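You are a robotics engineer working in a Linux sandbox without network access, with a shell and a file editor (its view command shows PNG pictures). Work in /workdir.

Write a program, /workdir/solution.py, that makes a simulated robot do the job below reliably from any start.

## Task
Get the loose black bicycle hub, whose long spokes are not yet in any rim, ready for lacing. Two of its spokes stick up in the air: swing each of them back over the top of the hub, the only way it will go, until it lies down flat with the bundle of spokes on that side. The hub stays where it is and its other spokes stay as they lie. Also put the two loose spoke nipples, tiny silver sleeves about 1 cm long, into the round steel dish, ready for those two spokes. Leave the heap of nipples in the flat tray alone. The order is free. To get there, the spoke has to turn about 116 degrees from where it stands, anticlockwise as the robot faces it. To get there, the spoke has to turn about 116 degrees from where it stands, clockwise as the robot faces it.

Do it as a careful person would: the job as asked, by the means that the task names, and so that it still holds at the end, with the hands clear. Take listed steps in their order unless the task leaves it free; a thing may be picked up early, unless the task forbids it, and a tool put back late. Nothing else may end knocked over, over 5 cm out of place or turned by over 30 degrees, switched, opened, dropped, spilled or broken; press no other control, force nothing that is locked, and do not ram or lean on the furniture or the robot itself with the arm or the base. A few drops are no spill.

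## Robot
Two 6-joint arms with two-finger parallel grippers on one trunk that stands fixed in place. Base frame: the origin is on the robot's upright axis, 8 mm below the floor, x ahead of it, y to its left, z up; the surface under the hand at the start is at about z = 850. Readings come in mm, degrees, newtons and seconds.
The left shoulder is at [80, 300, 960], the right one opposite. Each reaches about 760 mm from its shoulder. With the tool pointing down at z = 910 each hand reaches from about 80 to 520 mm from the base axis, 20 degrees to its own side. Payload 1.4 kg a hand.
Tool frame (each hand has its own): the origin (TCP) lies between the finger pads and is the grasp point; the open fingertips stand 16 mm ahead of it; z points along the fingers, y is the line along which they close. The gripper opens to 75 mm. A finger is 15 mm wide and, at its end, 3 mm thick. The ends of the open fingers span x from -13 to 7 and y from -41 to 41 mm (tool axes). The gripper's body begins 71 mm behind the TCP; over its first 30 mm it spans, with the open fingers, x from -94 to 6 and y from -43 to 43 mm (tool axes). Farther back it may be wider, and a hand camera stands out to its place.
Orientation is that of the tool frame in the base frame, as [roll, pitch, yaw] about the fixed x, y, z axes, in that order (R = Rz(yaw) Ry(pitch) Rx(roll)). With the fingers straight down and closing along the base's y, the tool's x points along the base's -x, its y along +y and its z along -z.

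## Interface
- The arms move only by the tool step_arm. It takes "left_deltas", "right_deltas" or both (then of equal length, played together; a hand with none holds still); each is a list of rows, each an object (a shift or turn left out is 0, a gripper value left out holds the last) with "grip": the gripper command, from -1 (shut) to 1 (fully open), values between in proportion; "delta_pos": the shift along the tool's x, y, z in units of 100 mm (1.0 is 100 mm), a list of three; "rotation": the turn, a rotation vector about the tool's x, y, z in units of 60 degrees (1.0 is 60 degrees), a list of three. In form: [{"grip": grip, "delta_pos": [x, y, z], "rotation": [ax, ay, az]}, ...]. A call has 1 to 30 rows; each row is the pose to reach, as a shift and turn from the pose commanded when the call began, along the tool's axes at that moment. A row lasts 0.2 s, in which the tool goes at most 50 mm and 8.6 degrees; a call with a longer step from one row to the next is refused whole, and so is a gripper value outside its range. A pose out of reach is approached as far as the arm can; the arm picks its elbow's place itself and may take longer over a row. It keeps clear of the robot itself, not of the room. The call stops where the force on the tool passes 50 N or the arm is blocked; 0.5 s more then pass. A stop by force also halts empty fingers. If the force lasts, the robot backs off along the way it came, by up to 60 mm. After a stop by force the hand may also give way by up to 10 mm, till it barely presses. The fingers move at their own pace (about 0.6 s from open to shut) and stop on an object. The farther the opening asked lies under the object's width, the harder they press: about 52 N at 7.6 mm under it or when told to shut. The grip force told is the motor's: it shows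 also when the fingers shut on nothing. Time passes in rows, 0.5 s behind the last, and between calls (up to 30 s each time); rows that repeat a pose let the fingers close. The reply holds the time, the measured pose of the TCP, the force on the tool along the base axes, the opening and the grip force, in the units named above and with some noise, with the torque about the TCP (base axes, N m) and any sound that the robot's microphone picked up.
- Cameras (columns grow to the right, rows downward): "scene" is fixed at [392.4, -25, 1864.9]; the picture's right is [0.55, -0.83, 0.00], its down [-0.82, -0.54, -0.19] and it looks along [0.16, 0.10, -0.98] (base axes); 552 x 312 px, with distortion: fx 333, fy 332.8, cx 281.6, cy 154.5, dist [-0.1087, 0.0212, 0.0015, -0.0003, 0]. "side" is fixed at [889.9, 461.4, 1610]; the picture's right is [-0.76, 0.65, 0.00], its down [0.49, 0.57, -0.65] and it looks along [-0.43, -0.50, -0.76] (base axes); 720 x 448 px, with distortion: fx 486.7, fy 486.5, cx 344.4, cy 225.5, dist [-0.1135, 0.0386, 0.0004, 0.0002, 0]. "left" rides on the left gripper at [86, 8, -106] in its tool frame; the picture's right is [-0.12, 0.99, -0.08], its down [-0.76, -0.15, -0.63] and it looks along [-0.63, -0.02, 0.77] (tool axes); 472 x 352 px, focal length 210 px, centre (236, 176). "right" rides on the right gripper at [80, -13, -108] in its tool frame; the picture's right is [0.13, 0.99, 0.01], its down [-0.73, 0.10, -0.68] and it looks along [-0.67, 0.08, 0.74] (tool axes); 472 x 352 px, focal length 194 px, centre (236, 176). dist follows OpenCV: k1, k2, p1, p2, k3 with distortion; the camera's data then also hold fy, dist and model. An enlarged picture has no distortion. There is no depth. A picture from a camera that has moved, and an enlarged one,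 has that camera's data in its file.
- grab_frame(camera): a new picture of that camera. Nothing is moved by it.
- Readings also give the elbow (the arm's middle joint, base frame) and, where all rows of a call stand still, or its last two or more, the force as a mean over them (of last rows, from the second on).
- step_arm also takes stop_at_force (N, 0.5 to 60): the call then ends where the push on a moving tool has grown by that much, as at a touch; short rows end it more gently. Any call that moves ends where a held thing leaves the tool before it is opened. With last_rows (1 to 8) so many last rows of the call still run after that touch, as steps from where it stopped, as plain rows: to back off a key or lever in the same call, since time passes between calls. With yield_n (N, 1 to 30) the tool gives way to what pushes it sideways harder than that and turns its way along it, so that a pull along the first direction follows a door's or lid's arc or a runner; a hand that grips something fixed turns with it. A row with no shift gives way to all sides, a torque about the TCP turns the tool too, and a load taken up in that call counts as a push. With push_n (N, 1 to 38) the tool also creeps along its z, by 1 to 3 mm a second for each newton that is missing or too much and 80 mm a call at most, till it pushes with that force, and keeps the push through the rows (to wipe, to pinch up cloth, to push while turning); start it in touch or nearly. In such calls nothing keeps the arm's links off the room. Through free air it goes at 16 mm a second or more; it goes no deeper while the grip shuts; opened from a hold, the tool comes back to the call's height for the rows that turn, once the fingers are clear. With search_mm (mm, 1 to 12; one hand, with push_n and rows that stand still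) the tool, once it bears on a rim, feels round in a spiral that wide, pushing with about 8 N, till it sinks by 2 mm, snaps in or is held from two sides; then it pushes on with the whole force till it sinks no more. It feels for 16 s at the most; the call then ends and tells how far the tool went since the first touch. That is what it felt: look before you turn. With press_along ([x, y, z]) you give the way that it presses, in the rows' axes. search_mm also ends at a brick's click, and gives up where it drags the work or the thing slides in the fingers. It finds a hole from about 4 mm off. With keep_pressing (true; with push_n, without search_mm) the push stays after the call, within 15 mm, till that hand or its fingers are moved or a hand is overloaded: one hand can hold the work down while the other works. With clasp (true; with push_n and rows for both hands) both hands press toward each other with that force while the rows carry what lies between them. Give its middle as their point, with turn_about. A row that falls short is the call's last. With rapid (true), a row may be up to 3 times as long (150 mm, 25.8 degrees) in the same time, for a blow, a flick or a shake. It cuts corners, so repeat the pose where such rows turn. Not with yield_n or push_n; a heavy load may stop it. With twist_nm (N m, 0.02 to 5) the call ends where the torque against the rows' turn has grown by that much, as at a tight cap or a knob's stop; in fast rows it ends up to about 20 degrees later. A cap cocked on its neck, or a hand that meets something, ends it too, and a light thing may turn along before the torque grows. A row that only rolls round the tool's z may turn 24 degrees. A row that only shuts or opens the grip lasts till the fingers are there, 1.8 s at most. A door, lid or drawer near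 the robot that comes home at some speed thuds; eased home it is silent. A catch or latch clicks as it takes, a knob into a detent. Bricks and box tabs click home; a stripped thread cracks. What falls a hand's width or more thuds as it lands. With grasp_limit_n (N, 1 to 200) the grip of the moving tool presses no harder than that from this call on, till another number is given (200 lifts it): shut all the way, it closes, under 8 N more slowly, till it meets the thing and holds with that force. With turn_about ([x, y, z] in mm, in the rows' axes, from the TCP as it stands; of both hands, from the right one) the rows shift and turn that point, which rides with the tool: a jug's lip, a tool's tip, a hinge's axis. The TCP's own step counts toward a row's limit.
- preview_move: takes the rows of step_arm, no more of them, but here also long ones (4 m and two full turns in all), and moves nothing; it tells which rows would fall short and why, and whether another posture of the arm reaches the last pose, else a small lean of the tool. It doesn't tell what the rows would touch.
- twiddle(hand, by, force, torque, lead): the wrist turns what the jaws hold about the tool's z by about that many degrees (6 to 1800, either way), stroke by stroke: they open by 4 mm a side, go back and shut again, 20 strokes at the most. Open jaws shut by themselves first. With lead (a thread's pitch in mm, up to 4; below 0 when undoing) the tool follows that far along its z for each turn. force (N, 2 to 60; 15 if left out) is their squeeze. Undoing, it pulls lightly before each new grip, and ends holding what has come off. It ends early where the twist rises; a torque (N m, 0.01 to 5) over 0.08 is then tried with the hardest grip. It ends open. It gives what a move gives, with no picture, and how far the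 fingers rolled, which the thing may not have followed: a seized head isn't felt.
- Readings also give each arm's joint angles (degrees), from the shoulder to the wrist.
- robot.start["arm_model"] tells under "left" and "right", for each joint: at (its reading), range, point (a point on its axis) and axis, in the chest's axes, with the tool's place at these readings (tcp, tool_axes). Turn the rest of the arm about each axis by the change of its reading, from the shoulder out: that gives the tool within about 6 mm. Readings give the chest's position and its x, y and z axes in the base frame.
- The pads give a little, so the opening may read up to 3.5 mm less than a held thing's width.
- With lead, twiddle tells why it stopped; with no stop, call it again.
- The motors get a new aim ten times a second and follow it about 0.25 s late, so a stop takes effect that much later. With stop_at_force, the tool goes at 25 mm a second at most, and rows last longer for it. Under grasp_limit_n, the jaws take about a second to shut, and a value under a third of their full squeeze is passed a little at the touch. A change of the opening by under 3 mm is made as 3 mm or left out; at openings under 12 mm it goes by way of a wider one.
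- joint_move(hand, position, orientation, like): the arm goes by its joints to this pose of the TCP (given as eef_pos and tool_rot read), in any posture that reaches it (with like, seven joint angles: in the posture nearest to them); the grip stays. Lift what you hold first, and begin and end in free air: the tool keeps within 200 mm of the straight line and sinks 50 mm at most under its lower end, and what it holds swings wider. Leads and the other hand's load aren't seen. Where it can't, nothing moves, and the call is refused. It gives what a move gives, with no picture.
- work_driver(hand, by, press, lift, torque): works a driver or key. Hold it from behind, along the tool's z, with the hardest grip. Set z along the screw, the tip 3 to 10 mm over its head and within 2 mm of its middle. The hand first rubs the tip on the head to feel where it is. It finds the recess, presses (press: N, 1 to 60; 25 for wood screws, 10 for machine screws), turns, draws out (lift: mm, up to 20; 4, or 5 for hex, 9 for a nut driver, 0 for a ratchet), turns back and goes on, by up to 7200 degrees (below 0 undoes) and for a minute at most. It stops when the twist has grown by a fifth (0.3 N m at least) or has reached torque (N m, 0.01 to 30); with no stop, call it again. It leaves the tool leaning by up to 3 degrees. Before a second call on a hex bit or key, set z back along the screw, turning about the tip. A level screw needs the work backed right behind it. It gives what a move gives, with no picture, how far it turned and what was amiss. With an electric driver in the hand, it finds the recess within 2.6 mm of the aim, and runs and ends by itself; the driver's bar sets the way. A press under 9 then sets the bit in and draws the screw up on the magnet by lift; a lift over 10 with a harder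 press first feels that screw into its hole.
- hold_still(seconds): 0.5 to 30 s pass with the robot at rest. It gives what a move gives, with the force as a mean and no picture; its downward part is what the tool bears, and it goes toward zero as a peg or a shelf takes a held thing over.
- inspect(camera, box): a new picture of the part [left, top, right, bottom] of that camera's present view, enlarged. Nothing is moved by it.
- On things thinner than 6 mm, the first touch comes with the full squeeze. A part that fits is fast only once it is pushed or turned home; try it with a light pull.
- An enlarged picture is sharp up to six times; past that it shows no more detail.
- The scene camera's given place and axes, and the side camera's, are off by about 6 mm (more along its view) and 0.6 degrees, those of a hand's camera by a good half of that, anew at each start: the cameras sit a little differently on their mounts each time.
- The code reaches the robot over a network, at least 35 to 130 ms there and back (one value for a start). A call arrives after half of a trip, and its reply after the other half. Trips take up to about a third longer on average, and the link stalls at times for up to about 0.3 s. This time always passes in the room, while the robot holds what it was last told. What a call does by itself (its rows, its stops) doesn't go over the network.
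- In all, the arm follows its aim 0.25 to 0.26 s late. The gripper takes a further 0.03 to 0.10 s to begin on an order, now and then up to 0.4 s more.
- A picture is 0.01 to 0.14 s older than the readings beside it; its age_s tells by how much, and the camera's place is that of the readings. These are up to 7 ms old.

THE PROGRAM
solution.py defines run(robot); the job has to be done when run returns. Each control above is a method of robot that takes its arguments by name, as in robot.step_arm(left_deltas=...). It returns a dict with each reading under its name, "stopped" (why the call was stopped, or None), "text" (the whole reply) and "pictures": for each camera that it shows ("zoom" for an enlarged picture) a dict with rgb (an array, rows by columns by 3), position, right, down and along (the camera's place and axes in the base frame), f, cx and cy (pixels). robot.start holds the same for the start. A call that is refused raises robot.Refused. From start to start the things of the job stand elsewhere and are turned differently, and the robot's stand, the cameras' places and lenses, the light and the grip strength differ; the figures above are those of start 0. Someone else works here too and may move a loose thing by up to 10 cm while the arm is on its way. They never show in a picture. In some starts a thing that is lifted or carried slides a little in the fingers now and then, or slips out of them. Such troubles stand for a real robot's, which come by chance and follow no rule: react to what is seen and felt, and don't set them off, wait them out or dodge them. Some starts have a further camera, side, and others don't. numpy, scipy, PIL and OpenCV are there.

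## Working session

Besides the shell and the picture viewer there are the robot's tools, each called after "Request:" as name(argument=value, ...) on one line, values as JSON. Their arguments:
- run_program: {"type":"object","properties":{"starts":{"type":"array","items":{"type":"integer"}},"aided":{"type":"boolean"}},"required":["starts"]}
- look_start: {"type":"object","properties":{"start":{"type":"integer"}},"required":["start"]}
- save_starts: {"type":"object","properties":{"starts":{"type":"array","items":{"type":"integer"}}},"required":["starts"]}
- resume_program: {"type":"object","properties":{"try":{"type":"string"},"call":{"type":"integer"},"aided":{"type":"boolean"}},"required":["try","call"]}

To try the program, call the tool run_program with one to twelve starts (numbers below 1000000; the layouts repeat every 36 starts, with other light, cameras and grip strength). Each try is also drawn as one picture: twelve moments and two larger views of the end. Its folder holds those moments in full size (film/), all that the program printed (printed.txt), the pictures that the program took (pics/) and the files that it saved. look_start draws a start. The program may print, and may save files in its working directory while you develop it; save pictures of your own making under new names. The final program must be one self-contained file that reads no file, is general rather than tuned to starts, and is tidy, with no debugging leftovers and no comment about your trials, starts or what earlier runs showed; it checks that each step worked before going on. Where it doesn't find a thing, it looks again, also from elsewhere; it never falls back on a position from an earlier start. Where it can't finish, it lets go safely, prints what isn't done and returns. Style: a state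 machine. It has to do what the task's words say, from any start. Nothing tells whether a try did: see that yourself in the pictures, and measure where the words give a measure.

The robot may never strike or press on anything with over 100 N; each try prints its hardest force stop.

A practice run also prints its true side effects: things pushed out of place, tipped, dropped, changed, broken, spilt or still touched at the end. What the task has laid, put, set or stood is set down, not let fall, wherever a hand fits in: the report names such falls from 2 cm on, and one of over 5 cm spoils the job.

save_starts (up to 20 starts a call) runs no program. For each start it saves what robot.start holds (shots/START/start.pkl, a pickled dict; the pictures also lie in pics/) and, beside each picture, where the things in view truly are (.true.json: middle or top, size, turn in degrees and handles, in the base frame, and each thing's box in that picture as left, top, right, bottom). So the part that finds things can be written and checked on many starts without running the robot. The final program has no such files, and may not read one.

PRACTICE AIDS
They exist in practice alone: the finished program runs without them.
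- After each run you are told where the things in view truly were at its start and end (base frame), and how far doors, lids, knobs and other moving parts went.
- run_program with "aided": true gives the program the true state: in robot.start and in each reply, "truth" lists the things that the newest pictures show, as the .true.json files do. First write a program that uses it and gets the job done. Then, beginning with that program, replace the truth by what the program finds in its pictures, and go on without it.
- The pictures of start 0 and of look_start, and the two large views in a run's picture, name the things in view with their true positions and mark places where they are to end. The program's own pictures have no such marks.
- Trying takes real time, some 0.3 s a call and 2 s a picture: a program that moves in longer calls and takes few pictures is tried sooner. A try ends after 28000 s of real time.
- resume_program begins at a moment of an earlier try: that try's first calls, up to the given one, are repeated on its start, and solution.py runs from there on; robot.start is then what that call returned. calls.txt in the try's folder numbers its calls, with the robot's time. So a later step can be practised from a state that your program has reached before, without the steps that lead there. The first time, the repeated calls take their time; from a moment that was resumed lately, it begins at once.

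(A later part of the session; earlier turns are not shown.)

```bash
cd /workdir && cat src/20_hub.py src/30_mount.py src/35_dish.py
```

```text
# ---------------------------------------------------------------- finding the hub
# Hub frame: the origin is the middle of the axle, x runs along the axle and z points up.
# The hub's sizes are nominal; its true scale is measured.

SPOKE_LENGTH = 280.0
SPOKE_THICKNESS = 2.0
HOLE_RADIUS = 23.6
FLANGE_RADIUS = 29.0
AXLE_HEIGHT = 33.2  # above the bench; the hub rests on a cloth
CLOTH_EDGE = -60.0
HOLE_ROWS = (  # x of the spoke heads, angle of the first hole, and how far each lying spoke splays along x
    (-33.8, 10, (-19.1, -26.2, -20.2, -15.4, -11.0, -6.7, -1.1, -1.8, -10.0)),
    (-28.8, 230, (0.3, 0.6, 1.6, 2.8, 4.0, 5.2, 5.1, 3.5)),
    (28.8, 20, (-3.5, -5.0, -5.1, -4.0, -2.8, -1.7, -0.5, -0.4)),
    (33.8, 0, (15.1, 19.4, 27.3, 19.7, 13.5, 7.2, 0.5, 2.2, 8.5)))
GOOD_MATCH = 0.55
WORKSPACE = np.array([[200.0, -650.0, 620.0], [900.0, 650.0, 1000.0]])


def hole(x, angle):
    return np.array([x, HOLE_RADIUS * cos(angle), HOLE_RADIUS * sin(angle)])


def lying_spokes():
    """Head and tip of each spoke of the two bundles."""
    for x, first, splays in HOLE_ROWS:
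        for i, splay in enumerate(splays):
            head = hole(x, first + 40 * i)
            along = SPOKE_LENGTH * sin(splay)
            drop = (1.0 - FLANGE_RADIUS if x + along > CLOTH_EDGE else 1.0 - AXLE_HEIGHT) - head[2]
            out = np.sqrt(SPOKE_LENGTH ** 2 - along ** 2 - drop ** 2)
            yield head, head + [along, out if head[1] > 1 else -out, drop]


class Spoke:
    """A spoke to be laid. Its angle counts from upright toward the side it is to lie on, its splay toward x."""

    def __init__(self, name, x, hole_angle, stop):
        self.name, self.head = name, hole(x, hole_angle)
        self.side = np.sign(self.head[1])
        self.stop = stop  # the angle at which it leans on the flange
        self.splay = -2.0 * np.sign(x)

    def direction(self, angle, splay):
        return np.stack(np.broadcast_arrays(sin(splay), cos(splay) * sin(angle) * self.side,
                                            cos(splay) * cos(angle)), -1)

    def point(self, angle, splay, reach=SPOKE_LENGTH):
        return self.head + np.asarray(reach, float)[..., None] * self.direction(angle, splay)


BUNDLES = np.array(list(lying_spokes()))
SPOKES = (Spoke("near", -28.8, 190, -31.9), Spoke("far", 28.8, 340, -21.7))
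HUB_BODY = np.array([[x, r * cos(a), r * sin(a)] for x, r in ((-70, 11), (-34, 30), (34, 30), (70, 11))
                     for a in range(0, 360, 30)])


def along_lines(lines, shares):
    return (lines[:, :1] + (lines[:, 1:] - lines[:, :1]) * np.asarray(shares)[:, None]).reshape(-1, 3)


def darkness(view, width):
    """By what share each pixel is darker than its surroundings, in stripes up to this wide."""
    grey = blur(view.rgb[..., :2].mean(-1), 0.5) + 12.0
    dark = 1.0 - grey / cv2.morphologyEx(grey, cv2.MORPH_CLOSE, disc(width))
    return dark * cv2.erode(view.free, disc(5))


class HubMatcher:
    """Fits the hub's outline of thin dark spokes to one picture.

    A placing is the hub's pose in the camera's frame, at the hub's nominal size.
    """

    def __init__(self, view, distance, lines):
        self.view, self.lines = view, lines
        self.zoom = view.f / distance
        self.thin = darkness(view, max(5, 9 * self.zoom))
        self.thick = blur(darkness(view, min(75 * self.zoom, 61)), max(1.0, 6 * self.zoom))
        dx, dy = (cv2.Sobel(blur(self.thin, max(0.5, 0.6 * self.zoom)), -1, *order) / 8 for order in ((1, 0), (0, 1)))
        strength = dx * dx + dy * dy + (0.03 / max(1.0, self.zoom)) ** 2
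        self.grain = np.dstack([(dy * dy - dx * dx) / strength, -2 * dx * dy / strength])

    def guesses_anywhere(self):
        """Placings of a level hub on each dark spot that has thin lines round it."""
        view = self.view
        spots = peaks(self.thick * blur(np.linalg.norm(self.grain, axis=-1), 60 * self.zoom), 25 * self.zoom, 40)
        offsets = (view.rays(spots)[:, None] * np.geomspace(200, 2000, 32)[:, None]).reshape(-1, 3)
        fits = np.zeros(len(offsets), bool)
        for scale in (0.85, 1.0, 1.15):
            places = view.origin + scale * offsets
            fits |= ((places > WORKSPACE[0]) & (places < WORKSPACE[1])).all(-1)
        poses = pose_of(turn(np.arange(-90, 90, 6)[:, None] * UP)[:, None], view.origin + offsets[fits])
        return inverse(view.pose) @ poses.reshape(-1, 4, 4)

    def _rough_scores(self, placings, grain):
        """How well the picture's grain runs along the spokes, with a dark body between them."""
        view, lines = self.view, self.lines
        pixels = view.pixels(apply(placings, along_lines(lines, (0.25, 0.5, 0.72, 0.92, 1.2))))
        pixels = pixels.reshape(len(placings), len(lines), -1, 2)
        run = unit(pixels[:, :, 2] - pixels[:, :, 1] + 1e-6)
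        doubled = np.stack([run[..., 0] ** 2 - run[..., 1] ** 2, 2 * run[..., 0] * run[..., 1]], -1)
        agreement = (sample(grain, pixels) * doubled[:, :, None]).sum(-1).mean(1)
        body = sample(self.thick, view.pixels(apply(placings, [[-30, 0, 0], [0, 0, 0], [30, 0, 0]]))).mean(-1)
        return agreement @ [0.25, 0.25, 0.25, 0.25, -0.3] + 0.25 * body

    def _shortlist(self, placings, count):
        """The best few placings that differ from each other, improved by random search."""
        rng = np.random.default_rng(0)
        grain = blur(self.grain, max(1.0, 7 * self.zoom))
        scores = np.concatenate([self._rough_scores(placings[i:i + 2000], grain)
                                 for i in range(0, len(placings), 2000)])
        marks = self.view.pixels(apply(placings, [[0, -280, 0], [0, 280, 0], [0, 0, 0]]))
        for _ in range(count):
            index = scores.argmax()
            best = placings[index]
            scores[np.linalg.norm(marks - marks[index], axis=-1).max(-1) < 30 * self.zoom] = -9
            for spread in (1.0, 0.7, 0.4):
                steps = rng.normal(size=(200, 6)) * spread * [2.5, 2.5, 2.5, 8, 8, 0]
                steps[:, 3:] += rng.normal(size=(200, 1)) * spread * 0.04 * best[:3, 3]
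                elite = np.argsort(-self._rough_scores(nudged(best, steps), grain))[:10]
                best = nudged(best, steps[elite].mean(0))
            yield best

    def _refine(self, placing, coarseness, rounds):
        """Gauss-Newton steps that make a drawing of the spokes agree with the picture."""
        view = self.view
        spacing = max(1.0, coarseness * self.zoom)
        points = along_lines(self.lines, np.linspace(0.1, 1.0, int(np.clip(400 * self.zoom / spacing, 40, 300))))
        pixels = view.pixels(apply(placing, points))
        low, high = np.maximum(pixels.min(0) - 8 * spacing, 0), np.minimum(pixels.max(0) + 8 * spacing, view.size - 1)
        width, height = ((high - low) / spacing).astype(int)
        if min(width, height) < 12:
            return placing, 0.0
        grid = low + spacing * np.dstack(np.meshgrid(np.arange(width), np.arange(height)))

        def cover(pose):
            own = apply(pose, points).reshape(len(self.lines), -1, 3)
            at = (view.pixels(own) - low) / spacing
            ink = np.linalg.norm(np.gradient(at, axis=1), axis=-1) * SPOKE_THICKNESS * view.f / spacing
            inside = (own[..., 2] > 30) & ((at >= 0) & (at < [width - 1, height - 1])).all(-1)
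            at, ink = at[inside], ink[inside] / own[..., 2][inside]
            cell = at.astype(int)
            (a, b), index = (at - cell).T, cell @ [1, width]
            shares = np.r_[ink * (1 - a) * (1 - b), ink * a * (1 - b), ink * (1 - a) * b, ink * a * b]
            sums = np.bincount(np.r_[index, index + 1, index + width, index + width + 1], shares, width * height)
            return 1 - np.exp(-blur(sums.reshape(height, width).astype(np.float32), 0.7))

        def band(image):
            return blur(image, 0.8) - blur(image, 3.0)

        region = cv2.dilate(np.uint8(cover(placing) > 0.02), disc(7))
        cv2.fillConvexPoly(region, cv2.convexHull(np.int32((view.pixels(apply(placing, HUB_BODY)) - low) / spacing)), 0)
        region = region * cv2.erode(sample(view.free, grid), disc(5)) > 0
        if region.sum() < 100:
            return placing, 0.0
        seen = unit(band(sample(blur(self.thin, 0.5 * spacing), grid))[region] + 1e-9)

        def drawn(pose):
            return unit(band(cover(pose))[region] + 1e-9)

        mm = 0.3 * spacing / self.zoom
        probes = np.diag([0.4 * mm] * 3 + [mm] * 3)
        probes[5, 3:] = placing[:3, 3] * mm / 150
        now = drawn(placing)
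        for _ in range(rounds):
            slopes = np.array([drawn(nudged(placing, probe)) - now for probe in probes])
            normal = slopes @ slopes.T
            step = np.linalg.solve(normal + (0.002 * np.trace(normal) + 1e-12) * np.eye(6),
                                   slopes @ (seen - now * (now @ seen))) @ probes
            trials = [(drawn(pose), pose) for pose in (nudged(placing, gain * step) for gain in (1, 2.5, 6))]
            then, pose = max(trials, key=lambda trial: trial[0] @ seen)
            if (then - now) @ seen < 2e-4:
                break
            now, placing = then, pose
        return placing, float(now @ seen)

    def best(self, guesses, *favourites):
        """The placing that fits best, starting from these guesses, and its correlation with the picture."""
        found = (np.eye(4), 0.0)
        for placing in itertools.chain(favourites, self._shortlist(guesses, 5) if len(guesses) else ()):
            for coarseness in (6.0, 3.0, 1.5, 1.0):
                placing, score = self._refine(placing, coarseness, 12)
            if score > found[1]:
                found = (placing, score)
            if score > 0.75:
                break
        return found



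def spoke_evidence(view, placing, spoke, angles, splays):
    """For each stance of a spoke, how much the picture speaks for a thin dark line there (1) or against it (-2)."""
    own = apply(placing, spoke.point(angles[..., None], splays[..., None], np.linspace(50, 272, 60)))
    pixels = view.pixels(own)
    run = np.gradient(pixels, axis=-2) + 1e-6
    aside = unit(run)[..., ::-1] * [-1, 1] * (2.0 + 0.7 * SPOKE_THICKNESS * view.f / np.maximum(own[..., 2:], 30))
    light = blur(np.log(view.rgb[..., :2].mean(-1) + 12.0), 0.7)
    middle, sides = sample(light, pixels), np.minimum(sample(light, pixels + aside), sample(light, pixels - aside))
    shown = ramp(sides - middle, 0.02, 0.07)
    telling = sample(cv2.erode(view.free, disc(9)), pixels) * (own[..., 2] > 30) * (sides > np.median(light) - 0.45)
    lengths = np.minimum(np.linalg.norm(run, axis=-1), 4) * telling
    return (lengths * (3 * shown - 2)).sum(-1) / (lengths.sum(-1) + 20)


def raised_stance(sights, spoke):
    """The angle and splay at which a spoke stands in these (view, placing) pairs, or None if it is down.

    Unheld, it can only lean on its stop or balance upright.
    """
    splays = spoke.splay + np.arange(-36, 36.1, 0.3)
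    best, stance = 0.2, None
    for low, high in ((spoke.stop, spoke.stop), (-6, 6)):
        angles = np.arange(low - 0.9, high + 1, 0.3)
        scores = np.mean([maximum_filter(spoke_evidence(*sight, spoke, *np.meshgrid(angles, splays)), 7)
                          for sight in sights], axis=0)[:, 3:-3] - 0.15 * ramp(abs(splays - spoke.splay), 0, 8)[:, None]
        row, column = np.unravel_index(scores.argmax(), scores.shape)
        P('spoke', spoke.name, '%.2f %.1f %.1f' % (scores.max(), angles[3 + column], splays[row]))  # DEV
        if scores.max() > best:
            best, stance = scores.max(), (angles[3 + column], splays[row])
    return stance

# ---------------------------------------------------------------- finding the fingers

def mount_shift(view, tool, gap):
    """How far a hand camera sits from its stated place (tool axes), judged by the outline of the open fingers.

    Also returns how clearly the outline shows, from 0 to 1.
    """
    z, back, front, thick = np.transpose(FINGER_SECTIONS[:4])
    edge = np.r_[np.c_[front, gap / 2 + thick, z][::-1], [[front[0], gap / 2, z[0]]], np.c_[back, 0 * z + gap / 2, z]]
    lines = np.concatenate([np.stack([e[:-1], e[1:]], 1) for e in (edge, edge[::-1] * [1, -1, 1])])
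    zoom = view.px_per_mm(tool[:3, 3])
    run = unit(np.diff(view.project(apply(tool, lines)), axis=1))
    outward = np.repeat(run[:, 0, ::-1] * [-1, 1], 8, axis=0)
    points = along_lines(lines, np.linspace(0.06, 0.94, 8))
    light = np.log(view.rgb.max(-1) + 10.0)
    shift, scores = np.zeros(3), np.zeros(1)
    for step, count in ((2.0, 8), (0.6, 5), (0.2, 5)):
        trials = shift + step * box_corners(*[range(-count, count + 1)] * 3)
        pixels = view.project(apply(tool, points - trials[:, None]))
        soft, reach = blur(light, max(0.6, 0.4 * step * zoom)), outward * max(0.7, 0.6 * step) * zoom
        scores = np.tanh(1.5 * (sample(soft, pixels + reach) - sample(soft, pixels - reach))).mean(-1)
        shift = trials[scores.argmax()]
    return shift, scores.max()



# ---------------------------------------------------------------- finding the dish

DISH_RADII = np.arange(68.0, 90.0, 1.5)  # nominal, like the hub's sizes
DISH_HEIGHT = 44.5


class Dish:
    def __init__(self, centre, radius, height):
        self.centre, self.radius, self.height = centre, radius, height  # the centre is that of its foot


def from_above(view, middle, half, mm):
    """The picture redrawn on the level square round `middle`: its points, colours and where it is seen."""
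    steps = np.arange(-half, half + mm / 2, mm)
    points = middle + np.dstack([*np.meshgrid(steps, steps), np.zeros((len(steps),) * 2)])
    soft = blur(view.rgb, max(0.3, 0.35 * mm * view.px_per_mm(middle)))
    return points, sample(soft, view.project(points)), view.sees(points)


def find_dish(view, middle, half, scale):
    """The roundest rim near a point on the bench, and what share of a full ring of edges it shows."""
    mm, height = 2.0, DISH_HEIGHT * scale
    points, colours, seen = from_above(view, middle + height * UP, half, mm)
    light = blur(np.log(colours.mean(-1) + 15.0), 0.7)
    slope = (cv2.Sobel(light, -1, 1, 0) + 1j * cv2.Sobel(light, -1, 0, 1)) / 8
    edges = slope ** 2 / (blur(np.abs(slope) ** 2, 1.0) + 0.012 ** 2) * cv2.erode(np.uint8(seen), disc(7))
    edges /= np.maximum(1.0, np.abs(edges))
    offsets = np.add.outer(1j * np.arange(-54, 55), np.arange(-54, 55)) * mm
    best = (None, 0.0)
    for radius in DISH_RADII * scale:
        ring = np.exp(-0.5 * ((np.abs(offsets) - radius) / 2.0) ** 2)
        ring = ring / ring.sum() * np.exp(2j * np.angle(offsets))
        scores = sum(cv2.filter2D(np.float32(part(edges)), -1, part(ring), borderType=cv2.BORDER_CONSTANT)
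                     for part in (np.real, np.imag))
        if scores.max() > best[1]:
            best = (Dish(points.reshape(-1, 3)[scores.argmax()] - height * UP, radius + 2.0, height), scores.max())
    return best
```

```bash
cd /workdir && cat src/50_kin.py src/60_rig.py
```

```text
# ---------------------------------------------------------------- the arms

WIDEST_GAP = 75.0
PLINTH = np.array([[0.0, 0.0, 828.0], [180.0, 435.0, 35.0]])  # middle and half sizes of the plate under the arms
STRAIGHTEST_ELBOW = 12.0
JOINT_LAG = np.array([0.2, 0.6, 0.4, 0.25, 0.3, 0.3])  # first guess at what friction holds back
JOINT_DOUBT = np.array([0.7, 0.8, 1.0, 2.5, 2.5, 2.5])  # how far a joint may be from its reading
JOINT_RESOLUTION = np.array([0.05, 0.05, 0.06, 0.1, 0.12, 0.3])


def dot(a, b):
    return (a * b).sum(-1)


def tool_axes(forward, closing):
    """The tool's rotation with its fingers along `forward`, closing as nearly as may be along `closing`."""
    z = unit(forward)
    x = unit(np.cross(closing, z))
    return np.stack(np.broadcast_arrays(x, np.cross(z, x), z), -1)


def pointing(heading, dip):
    """The direction with this heading that points `dip` below the level."""
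    return level(heading) * cos(dip)[..., None] - UP * sin(dip)[..., None]


class Linkage:
    """An arm in closed form: a turntable, three parallel hinges, a sideways hinge and a roll."""

    def __init__(self, model, chest):
        used = np.linalg.norm(model["axis"], axis=1) > 0.5
        points = apply(chest, model["point"])[used]
        axes = np.array(model["axis"])[used] @ chest[:3, :3].T
        home = chest @ pose_of(np.transpose(model["tool_axes"]), model["tcp"])
        knuckle = points[5] + axes[5] * dot(points[4] - points[5], axes[5])
        self.foot = np.r_[points[0, :2], points[1, 2]]
        self.lengths = np.linalg.norm(np.diff([self.foot, *points[1:4], knuckle], axis=0), axis=1)
        self.knuckle = apply(inverse(home), knuckle)
        joints = self.joints(home)
        own_axes = [step_between(self.pose(joints), self.pose(joints + step))[:3] for step in np.eye(6)]
        travel = np.array(model["range"])[used] - np.array(model["at"])[used, None]
        self.limits = np.sort(joints[:, None] + np.sign(dot(axes, np.array(own_axes)))[:, None] * travel)
        self.limits[2, 0] = STRAIGHTEST_ELBOW

    def joints(self, pose):
        """The joint angles for a tool pose or many. Out of reach, the elbow bends below zero."""
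        offset, upper, fore, link = self.lengths
        x, z = pose[..., :3, 0], pose[..., :3, 2]
        knuckle = pose[..., :3, :3] @ self.knuckle + pose[..., :3, 3]
        heading = atan2(knuckle[..., 1] - self.foot[1], knuckle[..., 0] - self.foot[0])
        out, across = level(heading), level(heading + 90)
        hinge = unit(np.cross(across, z))
        along = np.cross(hinge, across)
        span = knuckle - link * along - self.foot - offset * out
        stretch = (dot(span, span) - upper ** 2 - fore ** 2) / (2 * upper * fore)
        bend = np.degrees(np.arccos(np.clip(stretch, -1, 1)) - np.maximum(stretch - 1, 0))
        lift = atan2(dot(span, out), span[..., 2]) - atan2(fore * sin(bend), upper + fore * cos(bend))
        pitch = 90 + atan2(-along[..., 2], dot(along, out))
        return np.stack([heading, lift, bend, pitch - lift - bend, atan2(dot(z, across), dot(z, along)),
                         atan2(dot(np.cross(hinge, x), z), dot(hinge, x))], -1)

    def skeleton(self, joints):
        """Where the elbow, the wrist and the knuckle are, and the tool's axes."""
        offset, upper, fore, link = self.lengths
        heading, lift, bend, pitch, swing, roll = np.moveaxis(np.asarray(joints, float), -1, 0)
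        along, across = pointing(heading, lift + bend + pitch - 90), level(heading + 90)
        elbow = self.foot + offset * level(heading) + upper * pointing(heading, lift - 90)
        wrist = elbow + fore * pointing(heading, lift + bend - 90)
        hinge = np.cross(across, along)
        z = cos(swing)[..., None] * along + sin(swing)[..., None] * across
        x = cos(roll)[..., None] * hinge + sin(roll)[..., None] * np.cross(z, hinge)
        return (elbow, wrist, wrist + link * along), np.stack([x, np.cross(z, x), z], -1)

    def pose(self, joints):
        (_, _, knuckle), axes = self.skeleton(joints)
        return pose_of(axes, knuckle - axes @ self.knuckle)

    def margin(self, joints):
        """How many degrees are left to the nearest joint limit."""
        return np.minimum(joints - self.limits[:, 0], self.limits[:, 1] - joints).min(-1)


class Setback(Exception):
    """A step did not work as planned."""


class Arm:
    """One arm. Its methods take and give true poses, which differ from the readings by `errors`."""

    def __init__(self, rig, name):
        self.rig, self.name = rig, name
        start = rig.robot.start
        self.linkage = Linkage(start["arm_model"][name],
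                               pose_of(np.transpose(start["chest axes"]), start["chest position"]))
        self.side = np.sign(self.linkage.foot[1])
        self.errors = np.zeros(9)  # offsets of the six joints, and a shift of the whole arm
        self.mount = np.zeros(3)  # offset of the hand camera along the tool's axes
        self.command = self.home = self.reading
        self.lag = np.outer([-1, 1], JOINT_LAG)  # command minus reading, after a joint went down or up

    @property
    def reading(self):
        readings = self.rig.readings
        return pose_of(Rotation.from_euler("xyz", readings[self.name + "_tool_rot"], degrees=True).as_matrix(),
                       readings[self.name + "_eef_pos"])

    @property
    def pose(self):
        return self.corrected(self.reading, self.errors)

    @property
    def gap(self):
        return self.rig.readings[self.name + "_finger_gap"]

    def corrected(self, reading, errors):
        return shifted(self.linkage.pose(self.linkage.joints(reading) + errors[:6]), errors[6:])

    def joints_for(self, pose):
        """What the joints read when the tool is truly at this pose."""
        return self.linkage.joints(shifted(pose, -self.errors[6:])) - self.errors[:6]

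    def margin(self, pose):
        return self.linkage.margin(self.joints_for(pose))

    def follow(self, poses, gap=None, stride=40.0, touching=False):
        """Go through the poses at up to `stride` a row, leading each joint by what its friction holds back.

        `gap` is the opening for the whole way, or one for each pose.
        """
        poses = np.reshape(poses, (-1, 4, 4))
        if self.margin(poses)[-1] < 0:
            raise Setback(f"the {self.name} hand cannot reach its goal")
        at, command = self.linkage.joints(np.array([self.reading, self.command]))
        lead, ways, rows = command - at, np.zeros(6), []
        for goal, opening in zip(self.joints_for(poses), np.broadcast_to(gap, len(poses))):
            moves = np.abs(goal - at) > JOINT_RESOLUTION
            ways = np.where(moves, np.sign(goal - at), ways)
            lead = np.select([ways < 0, ways > 0], self.lag, lead)
            goal = np.where(moves, goal, at)
            count = self._rows_between(at, goal, stride)
            for joints in np.linspace(at, goal, count + 1)[1:] + lead:
                joints = np.clip(joints, *(self.linkage.limits + [0.7, -0.7]).T)
                parts = np.linspace(command, joints, self._rows_between(command, joints, 46.0) + 1)[1:]
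                rows += [(pose, opening) for pose in self.linkage.pose(parts)]
                command = joints
            at = goal
        self._play(rows)
        if not touching:
            lead = np.clip(command - self.linkage.joints(self.reading), -2.5, 2.5)
            self.lag = np.where([ways < 0, ways > 0], lead, self.lag)

    def _rows_between(self, start, end, stride):
        poses = self.linkage.pose(np.linspace(start, end, 5))
        steps = 4 * np.array([step_between(a, b) for a, b in zip(poses, poses[1:])])
        return max(1, int(np.ceil((np.linalg.norm(steps.reshape(-1, 2, 3), axis=-1) / [8.0, stride]).max())))

    def _play(self, rows, **options):
        for first in range(0, len(rows), 30):
            batch, deltas = rows[first:first + 30], []
            for pose, opening in batch:
                step = inverse(self.command) @ pose
                deltas.append({"delta_pos": (step[:3, 3] / 100).tolist(),
                               "rotation": (rotvec(step[:3, :3]) / 60).tolist()})
                if opening is not None:
                    deltas[-1]["grip"] = float(2 * opening / WIDEST_GAP - 1)
            reply = self.rig.call("step_arm", **{self.name + "_deltas": deltas}, **options)
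            self.command = batch[-1][0]
            if reply["stopped"] or "out of reach" in reply["text"]:
                self._rebase()
                raise Setback(f"the {self.name} hand stopped short: {reply['stopped'] or 'out of reach'}")

    def _rebase(self):
        """After a stop the commanded pose is unknown, so command the pose that the arm is in."""
        self.command, self.lag = self.reading, np.outer([-1, 1], JOINT_LAG)
        self.rig.call("joint_move", hand=self.name, position=list(self.rig.readings[self.name + "_eef_pos"]),
                      orientation=list(self.rig.readings[self.name + "_tool_rot"]))

    def settle(self, pose, tolerance, **options):
        """Go to a pose nearby and take up what friction leaves short."""
        for _ in range(5):
            self.follow(pose, **options)
            if np.linalg.norm(self.pose[:3, 3] - pose[:3, 3]) < tolerance:
                break

    def grip(self, gap, **options):
        self._play([(self.command, gap)] * 4, **options)


# ---------------------------------------------------------------- the robot and what it knows

class Rig:
    """The robot with its latest readings, its arms and its cameras."""

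    def __init__(self, robot):
        self.robot = robot
        self.readings = dict(robot.start)
        self.arms = {name: Arm(self, name) for name in ("left", "right")}
        self.lenses = {name: View(name, picture) for name, picture in robot.start["pictures"].items()}
        self.fixed = [name for name in self.lenses if name not in self.arms]
        self.stated = {name: lens.pose if name in self.fixed else inverse(self.arms[name].reading) @ lens.pose
                       for name, lens in self.lenses.items()}
        self.surveyed = {name: self.stated[name] for name in self.fixed}

    def call(self, control, **arguments):
        try:
            reply = getattr(self.robot, control)(**arguments)
        except self.robot.Refused as refusal:
            raise Setback(f"{control} was refused: {refusal}") from refusal
        self.readings.update(reply)
        return reply

    def on_hand(self, arm):
        """The pose of an arm's camera in its tool frame."""
        return shifted(self.stated[arm.name], arm.mount)

    def camera_pose(self, camera):
        if camera in self.fixed:
            return self.surveyed[camera]
        return self.arms[camera].pose @ self.on_hand(self.arms[camera])

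    def view(self, camera, picture):
        view = View(camera, picture)
        view.pose = self.camera_pose(camera)
        for arm in self.arms.values():
            for part in gripper_parts(arm.gap):
                view.hide(apply(arm.pose, part))
        return view

    def look(self, camera, points=None):
        """A new picture: the whole one, or an enlarged part that holds these points."""
        if points is None:
            return self.view(camera, self.call("grab_frame", camera=camera)["pictures"][camera])
        lens = self.lenses[camera]
        pixels = np.clip(lens.pixels(apply(inverse(self.camera_pose(camera)), points)), 0, lens.size)
        size = lens.size * np.clip((np.ptp(pixels, axis=0) / lens.size).max(), 1 / 6, 1)
        low = np.clip((pixels.min(0) + pixels.max(0) - size) / 2, 0, lens.size - size)
        box = [int(round(edge)) for edge in (*low, *(low + size))]
        return self.view(camera, self.call("inspect", camera=camera, box=box)["pictures"]["zoom"])


class Hub:
    """The hub's pose and scale, worked out from all sightings together with the errors of arms and cameras."""

    def __init__(self, rig):
        self.rig = rig
        self.pose, self.scale = None, 1.0
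        self.raised = {spoke: (spoke.stop, spoke.splay) for spoke in SPOKES}  # angle and splay
        self.places = []  # x, y and heading for each place that the hub has lain at
        self.sightings = []  # camera, its pose in the hub's frame, the arm's reading, index of the place

    @property
    def bench(self):
        return self.pose[2, 3] - AXLE_HEIGHT * self.scale

    @property
    def heading(self):
        return atan2(self.pose[1, 0], self.pose[0, 0])

    def points(self, nominal):
        return apply(self.pose, self.scale * np.asarray(nominal, float))

    def lines(self):
        return np.array([*BUNDLES, *([spoke.head, spoke.point(*stance)] for spoke, stance in self.raised.items())])

    def placing(self, view):
        placing = inverse(view.pose) @ self.pose
        return pose_of(placing[:3, :3], placing[:3, 3] / self.scale)

    def match(self, view, good=GOOD_MATCH):
        """The hub's placing in a picture, looked for near its known place and then all over; None if not found."""
        if self.pose is None:
            matcher = HubMatcher(view, np.linalg.norm(view.origin - WORKSPACE.mean(0)), self.lines())
        else:
            rng, expected = np.random.default_rng(0), self.placing(view)
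            matcher = HubMatcher(view, np.linalg.norm(expected[:3, 3]), self.lines())
            guesses = pose_of(turn(rng.normal(0, 3, (3000, 3))), rng.normal(0, 12, (3000, 3))) @ expected
            placing, score = matcher.best(guesses, expected)
            P('track', view.camera, '%.2f' % score)  # DEV
            if score > good:
                return placing
        placing, score = matcher.best(matcher.guesses_anywhere())
        P('search', view.camera, '%.2f' % score)  # DEV
        return placing if score > good else None

    def add(self, view, placing):
        """Take in a sighting, and tell whether it shows that the hub was moved."""
        seen = view.pose @ pose_of(placing[:3, :3], placing[:3, 3] * self.scale)
        arm = self.rig.arms.get(view.camera)
        surveyed = any(camera == view.camera for camera, *_ in self.sightings)
        moved = False
        if self.places:
            step = step_between(self.pose, seen)
            moved = np.linalg.norm(step[2:5] * [3, 1, 1]) > ((30 if arm else 12) if surveyed else 120)
        if moved or not self.places:
            self.pose = seen
            self.places.append([*seen[:2, 3], self.heading])
        if moved or arm or not surveyed:
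            self.sightings.append((view.camera, inverse(placing), arm and arm.reading, len(self.places) - 1))
            self._solve()
        P('hub', moved, self.pose[:3, 3], '%.1f %.3f' % (self.heading, self.scale), arm and arm.errors)  # DEV
        return moved

    def _solve(self):
        rig = self.rig

        def unpack(x):
            poses = [pose_of(turn(heading * UP), [a, b, x[0]]) for a, b, heading in x[20:].reshape(-1, 3)]
            cameras = [poses[place] @ pose_of(seat[:3, :3], seat[:3, 3] * x[1] / 100)
                       for _, seat, _, place in self.sightings]
            return dict(zip(rig.arms, x[2:20].reshape(2, 9))), poses, cameras

        def misfit(x):
            errors, _, cameras = unpack(x)
            terms = [[(x[1] - 97) / 8]]
            for name, arm in rig.arms.items():
                terms += [errors[name][:6] / JOINT_DOUBT, (arm.corrected(arm.home, errors[name]) - arm.home)[:3, 3] / 3]
            for (camera, _, reading, _), pose in zip(self.sightings, cameras):
                if reading is None:
                    terms.append(step_between(rig.stated[camera], pose) / np.repeat([0.35, 5.0], 3))
                else:
                    arm = rig.arms[camera]
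                    terms.append(step_between(arm.corrected(reading, errors[camera]), pose @ inverse(rig.on_hand(arm)))
                                 / np.repeat([0.6, 3.0], 3))
            return np.concatenate(terms)

        x = least_squares(misfit, np.r_[self.pose[2, 3], 100 * self.scale,
                                        np.ravel([arm.errors for arm in rig.arms.values()]), np.ravel(self.places)],
                          loss="soft_l1", f_scale=1.5, ftol=1e-5).x
        errors, poses, cameras = unpack(x)
        self.pose, self.scale, self.places = poses[-1], x[1] / 100, x[20:].reshape(-1, 3).tolist()
        for name, arm in rig.arms.items():
            arm.errors = errors[name]
        for (camera, _, reading, _), pose in zip(self.sightings, cameras):
            if reading is None:
                rig.surveyed[camera] = pose
```

```bash
cd /workdir && cat src/70_plan.py src/80_job.py e4.py dev.py devlog.py truth.py
```

```text
# ---------------------------------------------------------------- planning

SAFE_DISTANCE = 35.0
LEAST_MARGIN, GOOD_MARGIN = 2.0, 15.0  # to a joint's limit
CAGE_DEPTH = 22.0  # how far behind the fingertips the spoke rides
OPEN_CAGE, NARROW_CAGE = 50.0, 13.0
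LAYING_REACH = 235.0


def hand_outline(gap, camera):
    """Spheres (x, y, z, radius) along the edges of the fingers and round the palm, the camera and its boom."""
    z = np.array([16, 8, 0, -10, -20, -30, -40, -46, -52, -66, -85])
    levels, *profile = np.transpose(FINGER_SECTIONS)
    back, front, thick = (np.interp(-z, -levels, values) for values in profile)
    fingers = [np.c_[x, side * np.minimum(gap / 2 + thick, 60), z, 0 * z]
               for x in (back, (back + front) / 2, front) for side in (-1, 1)]
    boom = np.c_[np.linspace([-44, 0, -110], apply(camera, [0, 0, -12]), 6), [38, 8, 8, 8, 8, 22]]
    return np.vstack(fingers + [boom])


def distance_to_line(points, start, end):
    share = np.clip(dot(points - start, end - start) / dot(end - start, end - start), 0, 1)
    return np.linalg.norm(points - start - share[..., None] * (end - start), axis=-1)


class Planner:
    """Chooses poses and routes that the arms reach and that keep clear of everything known."""

    def __init__(self, rig, hub):
        self.rig, self.hub = rig, hub
        self.dish = None
        self.arms = list(rig.arms.values())  # those that count as being in the way
        self.rng = np.random.default_rng(0)

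    @contextmanager
    def one_arm_only(self):
        arms, self.arms = self.arms, []
        try:
            yield
        finally:
            self.arms = arms

    def _distances(self, arm, points):
        """How far the points are from each thing."""
        hub, dish = self.hub, self.dish
        yield "bench", points[..., 2] - hub.bench
        yield "plinth", np.linalg.norm(np.maximum(np.abs(points - PLINTH[0]) - PLINTH[1], 0), axis=-1)
        x, y, z = np.moveaxis(apply(inverse(hub.pose), points) / hub.scale, -1, 0)
        out = ramp(np.abs(y), HOLE_RADIUS, SPOKE_LENGTH)
        yield "bundles", hub.scale * np.max([z - FLANGE_RADIUS + 55 * out, np.abs(y) - SPOKE_LENGTH - HOLE_RADIUS,
                                             0.9 * (np.abs(x) - 40 - 125 * out)], axis=0)
        yield "axle", distance_to_line(points, *hub.points([[-80, 0, 0], [80, 0, 0]])) - 11
        for spoke, stance in hub.raised.items():
            yield spoke, distance_to_line(points, *hub.points([spoke.head, spoke.point(*stance)]))
        if dish:
            own = points - dish.centre
            section = np.stack([np.hypot(own[..., 0], own[..., 1]), own[..., 2]], -1)
            yield "dish", distance_to_line(section, np.array([0.85 * dish.radius, 0]),
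                                           np.array([dish.radius, dish.height]))
        for other in self.arms:
            if other is not arm:
                chain = [*other.linkage.skeleton(other.linkage.joints(other.pose))[0], apply(other.pose, [0, 0, -70])]
                yield "arm", np.min([distance_to_line(points, a, b) - radius for a, b, radius
                                     in zip(chain, chain[1:], (55, 80, 110))], axis=0)

    def clearance(self, arm, poses, gap, ignoring=()):
        """How far the arm stays from everything, for each of these tool poses."""
        flat, hand = poses.reshape(-1, 4, 4), hand_outline(gap, self.rig.on_hand(arm))
        elbow, wrist, knuckle = arm.linkage.skeleton(arm.linkage.joints(flat))[0]
        links = np.stack([knuckle, *np.linspace(wrist, elbow, 4)], 1)
        points, radii = np.hstack([apply(flat, hand[:, :3]), links]), np.r_[hand[:, 3], 55, 45, 40, 40, 45]
        nearest = np.min([d for name, d in self._distances(arm, points) if name not in ignoring], axis=0)
        return (nearest - radii).min(-1).reshape(poses.shape[:-2])

    def choose(self, arm, build, wish, leeway, gap, room, ignoring=()):
        """Settings as near the wish as keep the poses built from them in reach and `room` away from things.

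        Returns those poses and what speaks against them, which is infinite if they are not safe.
        """
        def judge(changes):
            poses = build(*(wish + changes * leeway).T[..., None])
            margin, share = arm.margin(poses), self.clearance(arm, poses, gap, ignoring) / room
            faults = np.c_[changes, np.maximum(GOOD_MARGIN - margin, 0) / 3, 16 * np.maximum(1 - share, 0)]
            return faults, poses, ((margin > LEAST_MARGIN) & (share > 0.5)).all(-1)

        def slopes(change):
            faults = judge(change + 0.02 * np.eye(len(wish) + 1, len(wish)))[0]
            return (faults[:-1] - faults[-1]).T / 0.02

        samples = self.rng.normal(size=(150, len(wish))) * np.linspace(0, 3, 150)[:, None]
        fits = [least_squares(lambda change: judge(change[None])[0][0], start, slopes, ftol=0.003, max_nfev=25)
                for start in samples[np.argsort(np.linalg.norm(judge(samples)[0], axis=1))[:3]]]
        faults, poses, safe = (result[0] for result in judge(min(fits, key=lambda fit: fit.cost).x[None]))
        return poses, faults @ faults if safe else np.inf

    def route(self, arm, goal, gap):
        """A curve through the joint angles from here to the goal, as direct as safety allows."""
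        start, end = arm.linkage.joints(np.array([arm.pose, goal]))
        share = np.linspace(0, 1, int(np.clip(np.abs((end - start) * [3, 3, 2, 1.5, 1, 1]).max() / 6, 5, 40)))[:, None]
        for spread in np.linspace(0, 70, 300):
            detour = spread * self.rng.normal(size=6)
            poses = arm.linkage.pose(start + share * (end - start) + 2 * share * (1 - share) * detour)
            margin, clearance = arm.margin(poses), self.clearance(arm, poses, gap)
            gone = np.r_[0, np.linalg.norm(np.diff(poses[:, :3, 3], axis=0), axis=1).cumsum()]
            needed = np.minimum(clearance[0] + 0.2 * gone, clearance[-1] + 0.2 * (gone[-1] - gone)) - 3
            if (clearance > np.minimum(needed, SAFE_DISTANCE)).all() and margin.min() >= min(2, *margin[[0, -1]]):
                return poses[1:]
        raise Setback(f"the {arm.name} hand has no safe route")

    def rest(self, arm):
        """A pose high up and out of the way."""
        def build(heading, lift):
            return arm.linkage.pose(np.stack(np.broadcast_arrays(heading, lift, 95, 75, 0, 0), -1))

        return self.choose(arm, build, [25 * arm.side, -30], [20, 8], WIDEST_GAP, 3 * SAFE_DISTANCE)

    def lookout(self, arm, target, distance, heading, dip, roll=0.0):
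        """A pose whose camera sees the target past the fingers, as nearly as may be in the wished way."""
        def build(distance, heading, dip, roll):
            sight = pointing(heading, dip)
            axes = tool_axes(sight, level(heading + 90)) @ turn(roll * UP)[:, None] @ turn([0, 18, 0])
            return pose_of(axes, target - distance[..., None] * sight - axes @ self.rig.on_hand(arm)[:3, 3])

        return self.choose(arm, build, [distance, heading, dip, roll], [25, 12, 6, 20], OPEN_CAGE, 2 * SAFE_DISTANCE)

    def sweep(self, arm, spoke):
        """The poses that carry a spoke over the hub, loosely between the fingers.

        The spoke can also tip along the axle. So until it is well past upright, the fingers keep their
        place on it, and slant as little as the arm allows toward the side it would slip off to.
        """
        first, first_splay = self.hub.raised[spoke]

        def build(reach, last_angle, *leans):
            angle = first + (last_angle - first) * np.linspace(0, 1, 24)
            rising, sinking = ramp(angle, first, 10), ramp(angle, 40, last_angle)
            slant, tilt = (a + (b - a) * rising + (c - b) * sinking for a, b, c in (leans[:3], leans[3:]))
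            tilt = np.clip(tilt, -20, 35)[..., None]
            reach = np.minimum(reach + (LAYING_REACH - reach) * ramp(angle, 20, 65), LAYING_REACH)
            splay = first_splay + (-1.5 - first_splay) * ramp(rising, 0.1, 0.7)
            along = spoke.direction(angle, splay)
            across = (spoke.direction(angle, splay + 90) * cos(slant)[..., None]
                      + spoke.direction(angle + 90, 0.0) * sin(slant)[..., None])
            axes = self.hub.pose[:3, :3] @ tool_axes(across * cos(tilt) + along * sin(tilt), np.cross(along, across))
            return pose_of(axes, self.hub.points(spoke.point(angle, splay, reach)) - axes @ [-6, 0, TIP - CAGE_DEPTH])

        return self.choose(arm, build, [220, 87, 5, 0, 32, 0, 0, 8], [40, 2, 9, 8, 6, 15, 15, 15], NARROW_CAGE,
                           np.r_[[20] * 22, 15, 10], (spoke,))


# ---------------------------------------------------------------- the job

HUB_SPAN = box_corners((-170, 170), (-320, 320), (-33,))


class Job:
    """The state machine. Each state does one step, checks it, and returns the next state."""

    def __init__(self, robot):
        self.rig = Rig(robot)
        self.hub = Hub(self.rig)
        self.planner = Planner(self.rig, self.hub)
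        self.arm = None  # the arm at work
        self.spoke = None  # the spoke being laid

    # ---- moving and looking

    def go(self, arm, plan, gap=None):
        """Take an arm to the first pose of a plan."""
        poses, cost = plan
        if not np.isfinite(cost):
            raise Setback(f"the {arm.name} hand has no safe pose there")
        arm.follow(self.planner.route(arm, poses[0], max(arm.gap, gap or 0)), gap)

    def employ(self, arm):
        """Make this the arm at work, with the other one out of its way."""
        if self.arm not in (None, arm):
            self.go(self.arm, self.planner.rest(self.arm))
        self.arm = arm

    def employ_best(self, plan_for):
        """Employ the arm that has the better plan, supposing that the other one makes room."""
        with self.planner.one_arm_only():
            costs = {arm: plan_for(arm)[1] - (arm is self.arm) for arm in self.rig.arms.values()}
        if not np.isfinite(min(costs.values())):
            raise Setback("neither hand can get there safely")
        self.employ(min(costs, key=costs.get))

    def lift(self, arm, height):
        """Straight up, as far toward this height as the joints allow."""
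        poses = shifted(arm.pose, np.linspace(0.1, 1, 10)[:, None] * height * UP)
        poses = poses[np.cumprod(arm.margin(poses) > LEAST_MARGIN) > 0]
        if len(poses):
            arm.follow(poses)

    def sight_hub(self, camera):
        """Look at the hub. Gives the picture, the hub's placing in it (None if unseen) and whether it has moved."""
        hub = self.hub
        if hub.pose is None:
            view = self.rig.look(camera)
            placing = hub.match(view, 0.3)
            if placing is None:
                return view, None, False
            span = apply(view.pose @ placing, 1.15 * hub.lines().reshape(-1, 3))
        else:
            span = hub.points(1.15 * hub.lines().reshape(-1, 3)) if camera in self.rig.fixed else None
        view = self.rig.look(camera, span)
        placing = hub.match(view)
        return view, placing, placing is not None and hub.add(view, placing)

    def judge_spokes(self, sights):
        """Work out from several sights of the hub which spokes still stand, and how."""
        stances = {spoke: raised_stance(sights, spoke) for spoke in SPOKES}
        self.hub.raised = {spoke: stance for spoke, stance in stances.items() if stance}

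    # ---- states

    def find_hub(self):
        for arm in self.rig.arms.values():
            shift, score = mount_shift(self.rig.lenses[arm.name], arm.reading, arm.gap)
            if score > 0.3:
                arm.mount = shift
        for camera in self.rig.fixed:
            self.sight_hub(camera)
        for arm in self.rig.arms.values():
            self.lift(arm, 80)
            self.go(arm, self.planner.rest(arm), 0)
        return self.survey_hub

    def survey_hub(self):
        hub, arm = self.hub, self.arm
        sights = []
        bearing = atan2(*(hub.pose[:3, 3] - arm.linkage.foot)[1::-1])
        for turned, dip, roll in ((10, 48, 0), (-25, 48, -25), (-5, 45, 45)):
            side = -arm.side
            self.go(arm, self.planner.lookout(arm, hub.points([0, 0, 30]), 370, bearing + side * turned, dip, side * roll), 0)
            view, placing, moved = self.sight_hub(arm.name)
            if moved:
                sights.clear()
            if placing is not None:
                sights.append((view, placing))
        return sights
def run(robot):
    rb=Log(robot); job=Job(rb); rig,hub,pl=job.rig,job.hub,job.planner
    def spokes(T):
        out={}
        for t in T:
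            if t['name']=='spoke':
                d=np.subtract(t['centre'],t['pivot']); out[tuple(t['pivot'])]=(t['now'],round(float(np.degrees(np.arcsin(-unit(d)@unit(t['axis'])))),1))
        return out
    S0=spokes(robot.start['truth'])
    def tr():
        o=[]
        for p,(q,s) in spokes(rig.readings['truth']).items():
            p0=min(S0,key=lambda a:np.linalg.norm(np.subtract(a,p)))
            if np.linalg.norm(np.subtract(p0,p))>3.5: S0[p]=(q,s); continue
            if abs(S0[p0][0])>131 or abs(q-S0[p0][0])>2 or abs(s-S0[p0][1])>1.5: o.append((S0[p0],(q,s)))
        return o[:5]
    def data(tag):
        for c in rig.fixed:
            rig.look(c,hub.points(box_corners((-390,-90),(-260,280),(-33,20))))
    try:
        job.find_hub(); data(0)
        for spoke in SPOKES:
            job.employ_best(lambda a:pl.sweep(a,spoke)); a=job.arm
            sights=job.survey_hub(); keep=dict(hub.raised); job.judge_spokes(sights); hub.raised=keep
            path,cost=pl.sweep(a,spoke); P(a.name,'cost',cost,a.margin(path).min())
            pre=shifted(path[0],-path[0][:3,2]*65); job.go(a,([pre],cost),OPEN_CAGE); rig.look(a.name)
            for c in rig.fixed: job.sight_hub(c)
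            a.follow(shifted(path[0],-np.linspace(50,0,4)[:,None]*path[0][:3,2]),stride=20); P('in',step_between(path[0],a.pose),tr()); rig.look(a.name)
            gaps=np.interp(np.arange(24),[0,3],[OPEN_CAGE,NARROW_CAGE])
            a.follow(path[1:15],gaps[1:15],stride=25); P('mid',step_between(path[14],a.pose),tr()); rig.look('scene',circle(a.pose[:3,3],110)+UP*np.tile([-60,60],12)[:,None])
            a.follow(path[15:],stride=20); P('end',step_between(path[-1],a.pose),tr(),'tip',apply(a.pose,[0,0,16])[2]-hub.bench); rig.look('scene',circle(a.pose[:3,3],110)+UP*np.tile([-60,60],12)[:,None]); rig.look(a.name)
            out=hub.pose[:3,1]*spoke.side*45-path[-1][:3,2]*28
            a.follow(shifted(path[-1],np.linspace(0,1,7)[1:,None]*out),stride=10); P('out',tr())
            job.lift(a,80); P('up',tr()); del hub.raised[spoke]
            for y,dist,dip in ((spoke.side*130,230,72),(spoke.side*60,380,65)):
                t=hub.points([-200,y,-33]); plan=pl.lookout(a,t,dist,atan2(*(t-a.linkage.foot)[1::-1]),dip); P('lookout',plan[1])
                if np.isfinite(plan[1]): job.go(a,plan,0); rig.look(a.name); rig.look(a.name,circle(hub.points([-182,spoke.side*127,-30]),45))
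        job.judge_spokes(job.survey_hub())
        job.go(a,pl.rest(a))
        for c in rig.fixed: job.sight_hub(c)
    finally: rb.save()
import glob,pickle,time,sys
for f in sorted(glob.glob('/workdir/src/[0-8]*.py')): exec(compile(open(f).read(),f,'exec'))
def P(*a): pass
from truth import things
from hub0 import truepose
from mont import mont
np.set_printoptions(precision=1,suppress=True,linewidth=220)
def start(s): return pickle.load(open(f'/workdir/shots/{s}/start.pkl','rb'))
def hubpose(s):
    x=truepose(things(s%36)); return pose_of(turn(UP*np.degrees(x[3])),x[:3]),x[4]
ALL=np.r_[BUNDLES,[[s.head,s.point(s.stop,s.splay)] for s in SPOKES]]
def toolpose(r,h): return pose_of(Rotation.from_euler('xyz',r[h+'_tool_rot'],degrees=True).as_matrix(),r[h+'_eef_pos'])
def mkview(cam,p,r):
    v=View(cam,p)
    for h in ('left','right'):
        for part in gripper_parts(r[h+'_finger_gap']): v.hide(apply(toolpose(r,h),part))
    return v
def draw(v,pl,lines=ALL,z=1):
    im=cv2.resize(np.uint8(v.rgb*(0.6+0.4*v.free[...,None])),None,fx=z,fy=z)
    for u in v.pixels(apply(pl,along_lines(lines,np.linspace(0,1,12)))): cv2.circle(im,tuple(np.int32(np.clip((u+.5)*z,-99,9999))),0,(0,255,255),-1)
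    return im
def frames(path):
    last={}
    for i,(n,k,r) in enumerate(pickle.load(open(path+'/log.pkl','rb'))):
        if n=='note': continue
        last.update(r)
        for c,p in r.get('pictures',{}).items(): yield i,k.get('camera',c),p,dict(last)
def handerr(v,r,H,k,lines=ALL):
    g=inverse(v.pose)@H; g[:3,3]/=k
    rng=np.random.default_rng(0); G=pose_of(turn(rng.normal(size=(3000,3))*3),rng.normal(size=(3000,3))*6)@g
    m=HubMatcher(v,np.linalg.norm(g[:3,3]),lines); pl,sc=m.best(G,g)
    P=pl.copy();P[:3,3]*=k; T=toolpose(r,v.camera); Tt=H@inverse(P)@inverse(v.pose)@T
    return pl,sc,step_between(T,Tt),T
def links(st):
    chest=pose_of(np.transpose(st['chest axes']),st['chest position'])
    return {h:Linkage(st['arm_model'][h],chest) for h in ('left','right')}
class Fake:
    class Refused(Exception): pass
    def __init__(s,st): s.start=st
def world(s):
    rig=Rig(Fake(start(s))); hub=Hub(rig); hub.pose,hub.scale=hubpose(s); pl=Planner(rig,hub)
    d=[t for t in things(s) if 'dish' in t['name']][0]; pl.dish=Dish(np.r_[d['centre'][:2],hub.bench],d['size'][0]/2,d['size'][2])
    return rig,hub,pl
def put(arm,T):
    arm.rig.readings[arm.name+'_eef_pos']=T[:3,3]; arm.rig.readings[arm.name+'_tool_rot']=Rotation.from_matrix(T[:3,:3]).as_euler('xyz',degrees=True)

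import pickle
class Log:
    def __init__(s,robot):
        s.r=robot; s.log=[('start',{},robot.start)]; s.start=robot.start; s.Refused=robot.Refused
    def __getattr__(s,n):
        def f(**k):
            r=getattr(s.r,n)(**k); s.log.append((n,k,r)); return r
        return f
    def save(s): pickle.dump(s.log,open('log.pkl','wb'))
np.set_printoptions(precision=1,suppress=True,linewidth=220)
def P(*a):
    with open('out.txt','a') as f: print(*a,file=f)
import json,pickle,glob,numpy as np
def things(s):
    th={}
    for f in glob.glob(f'/workdir/shots/{s}/pics/*.true.json'):
        for t in json.load(open(f))['things']:
            th[(t['name'],tuple(t.get('centre',t.get('top',[]))))]=t
    return list(th.values())
def standing(T):
    far=[t for t in T if t['name']=='spoke' and t['now']<-131][0]
    near=[t for t in T if t['name']=='spoke' and t['now']>131][0]
    return far,near
```

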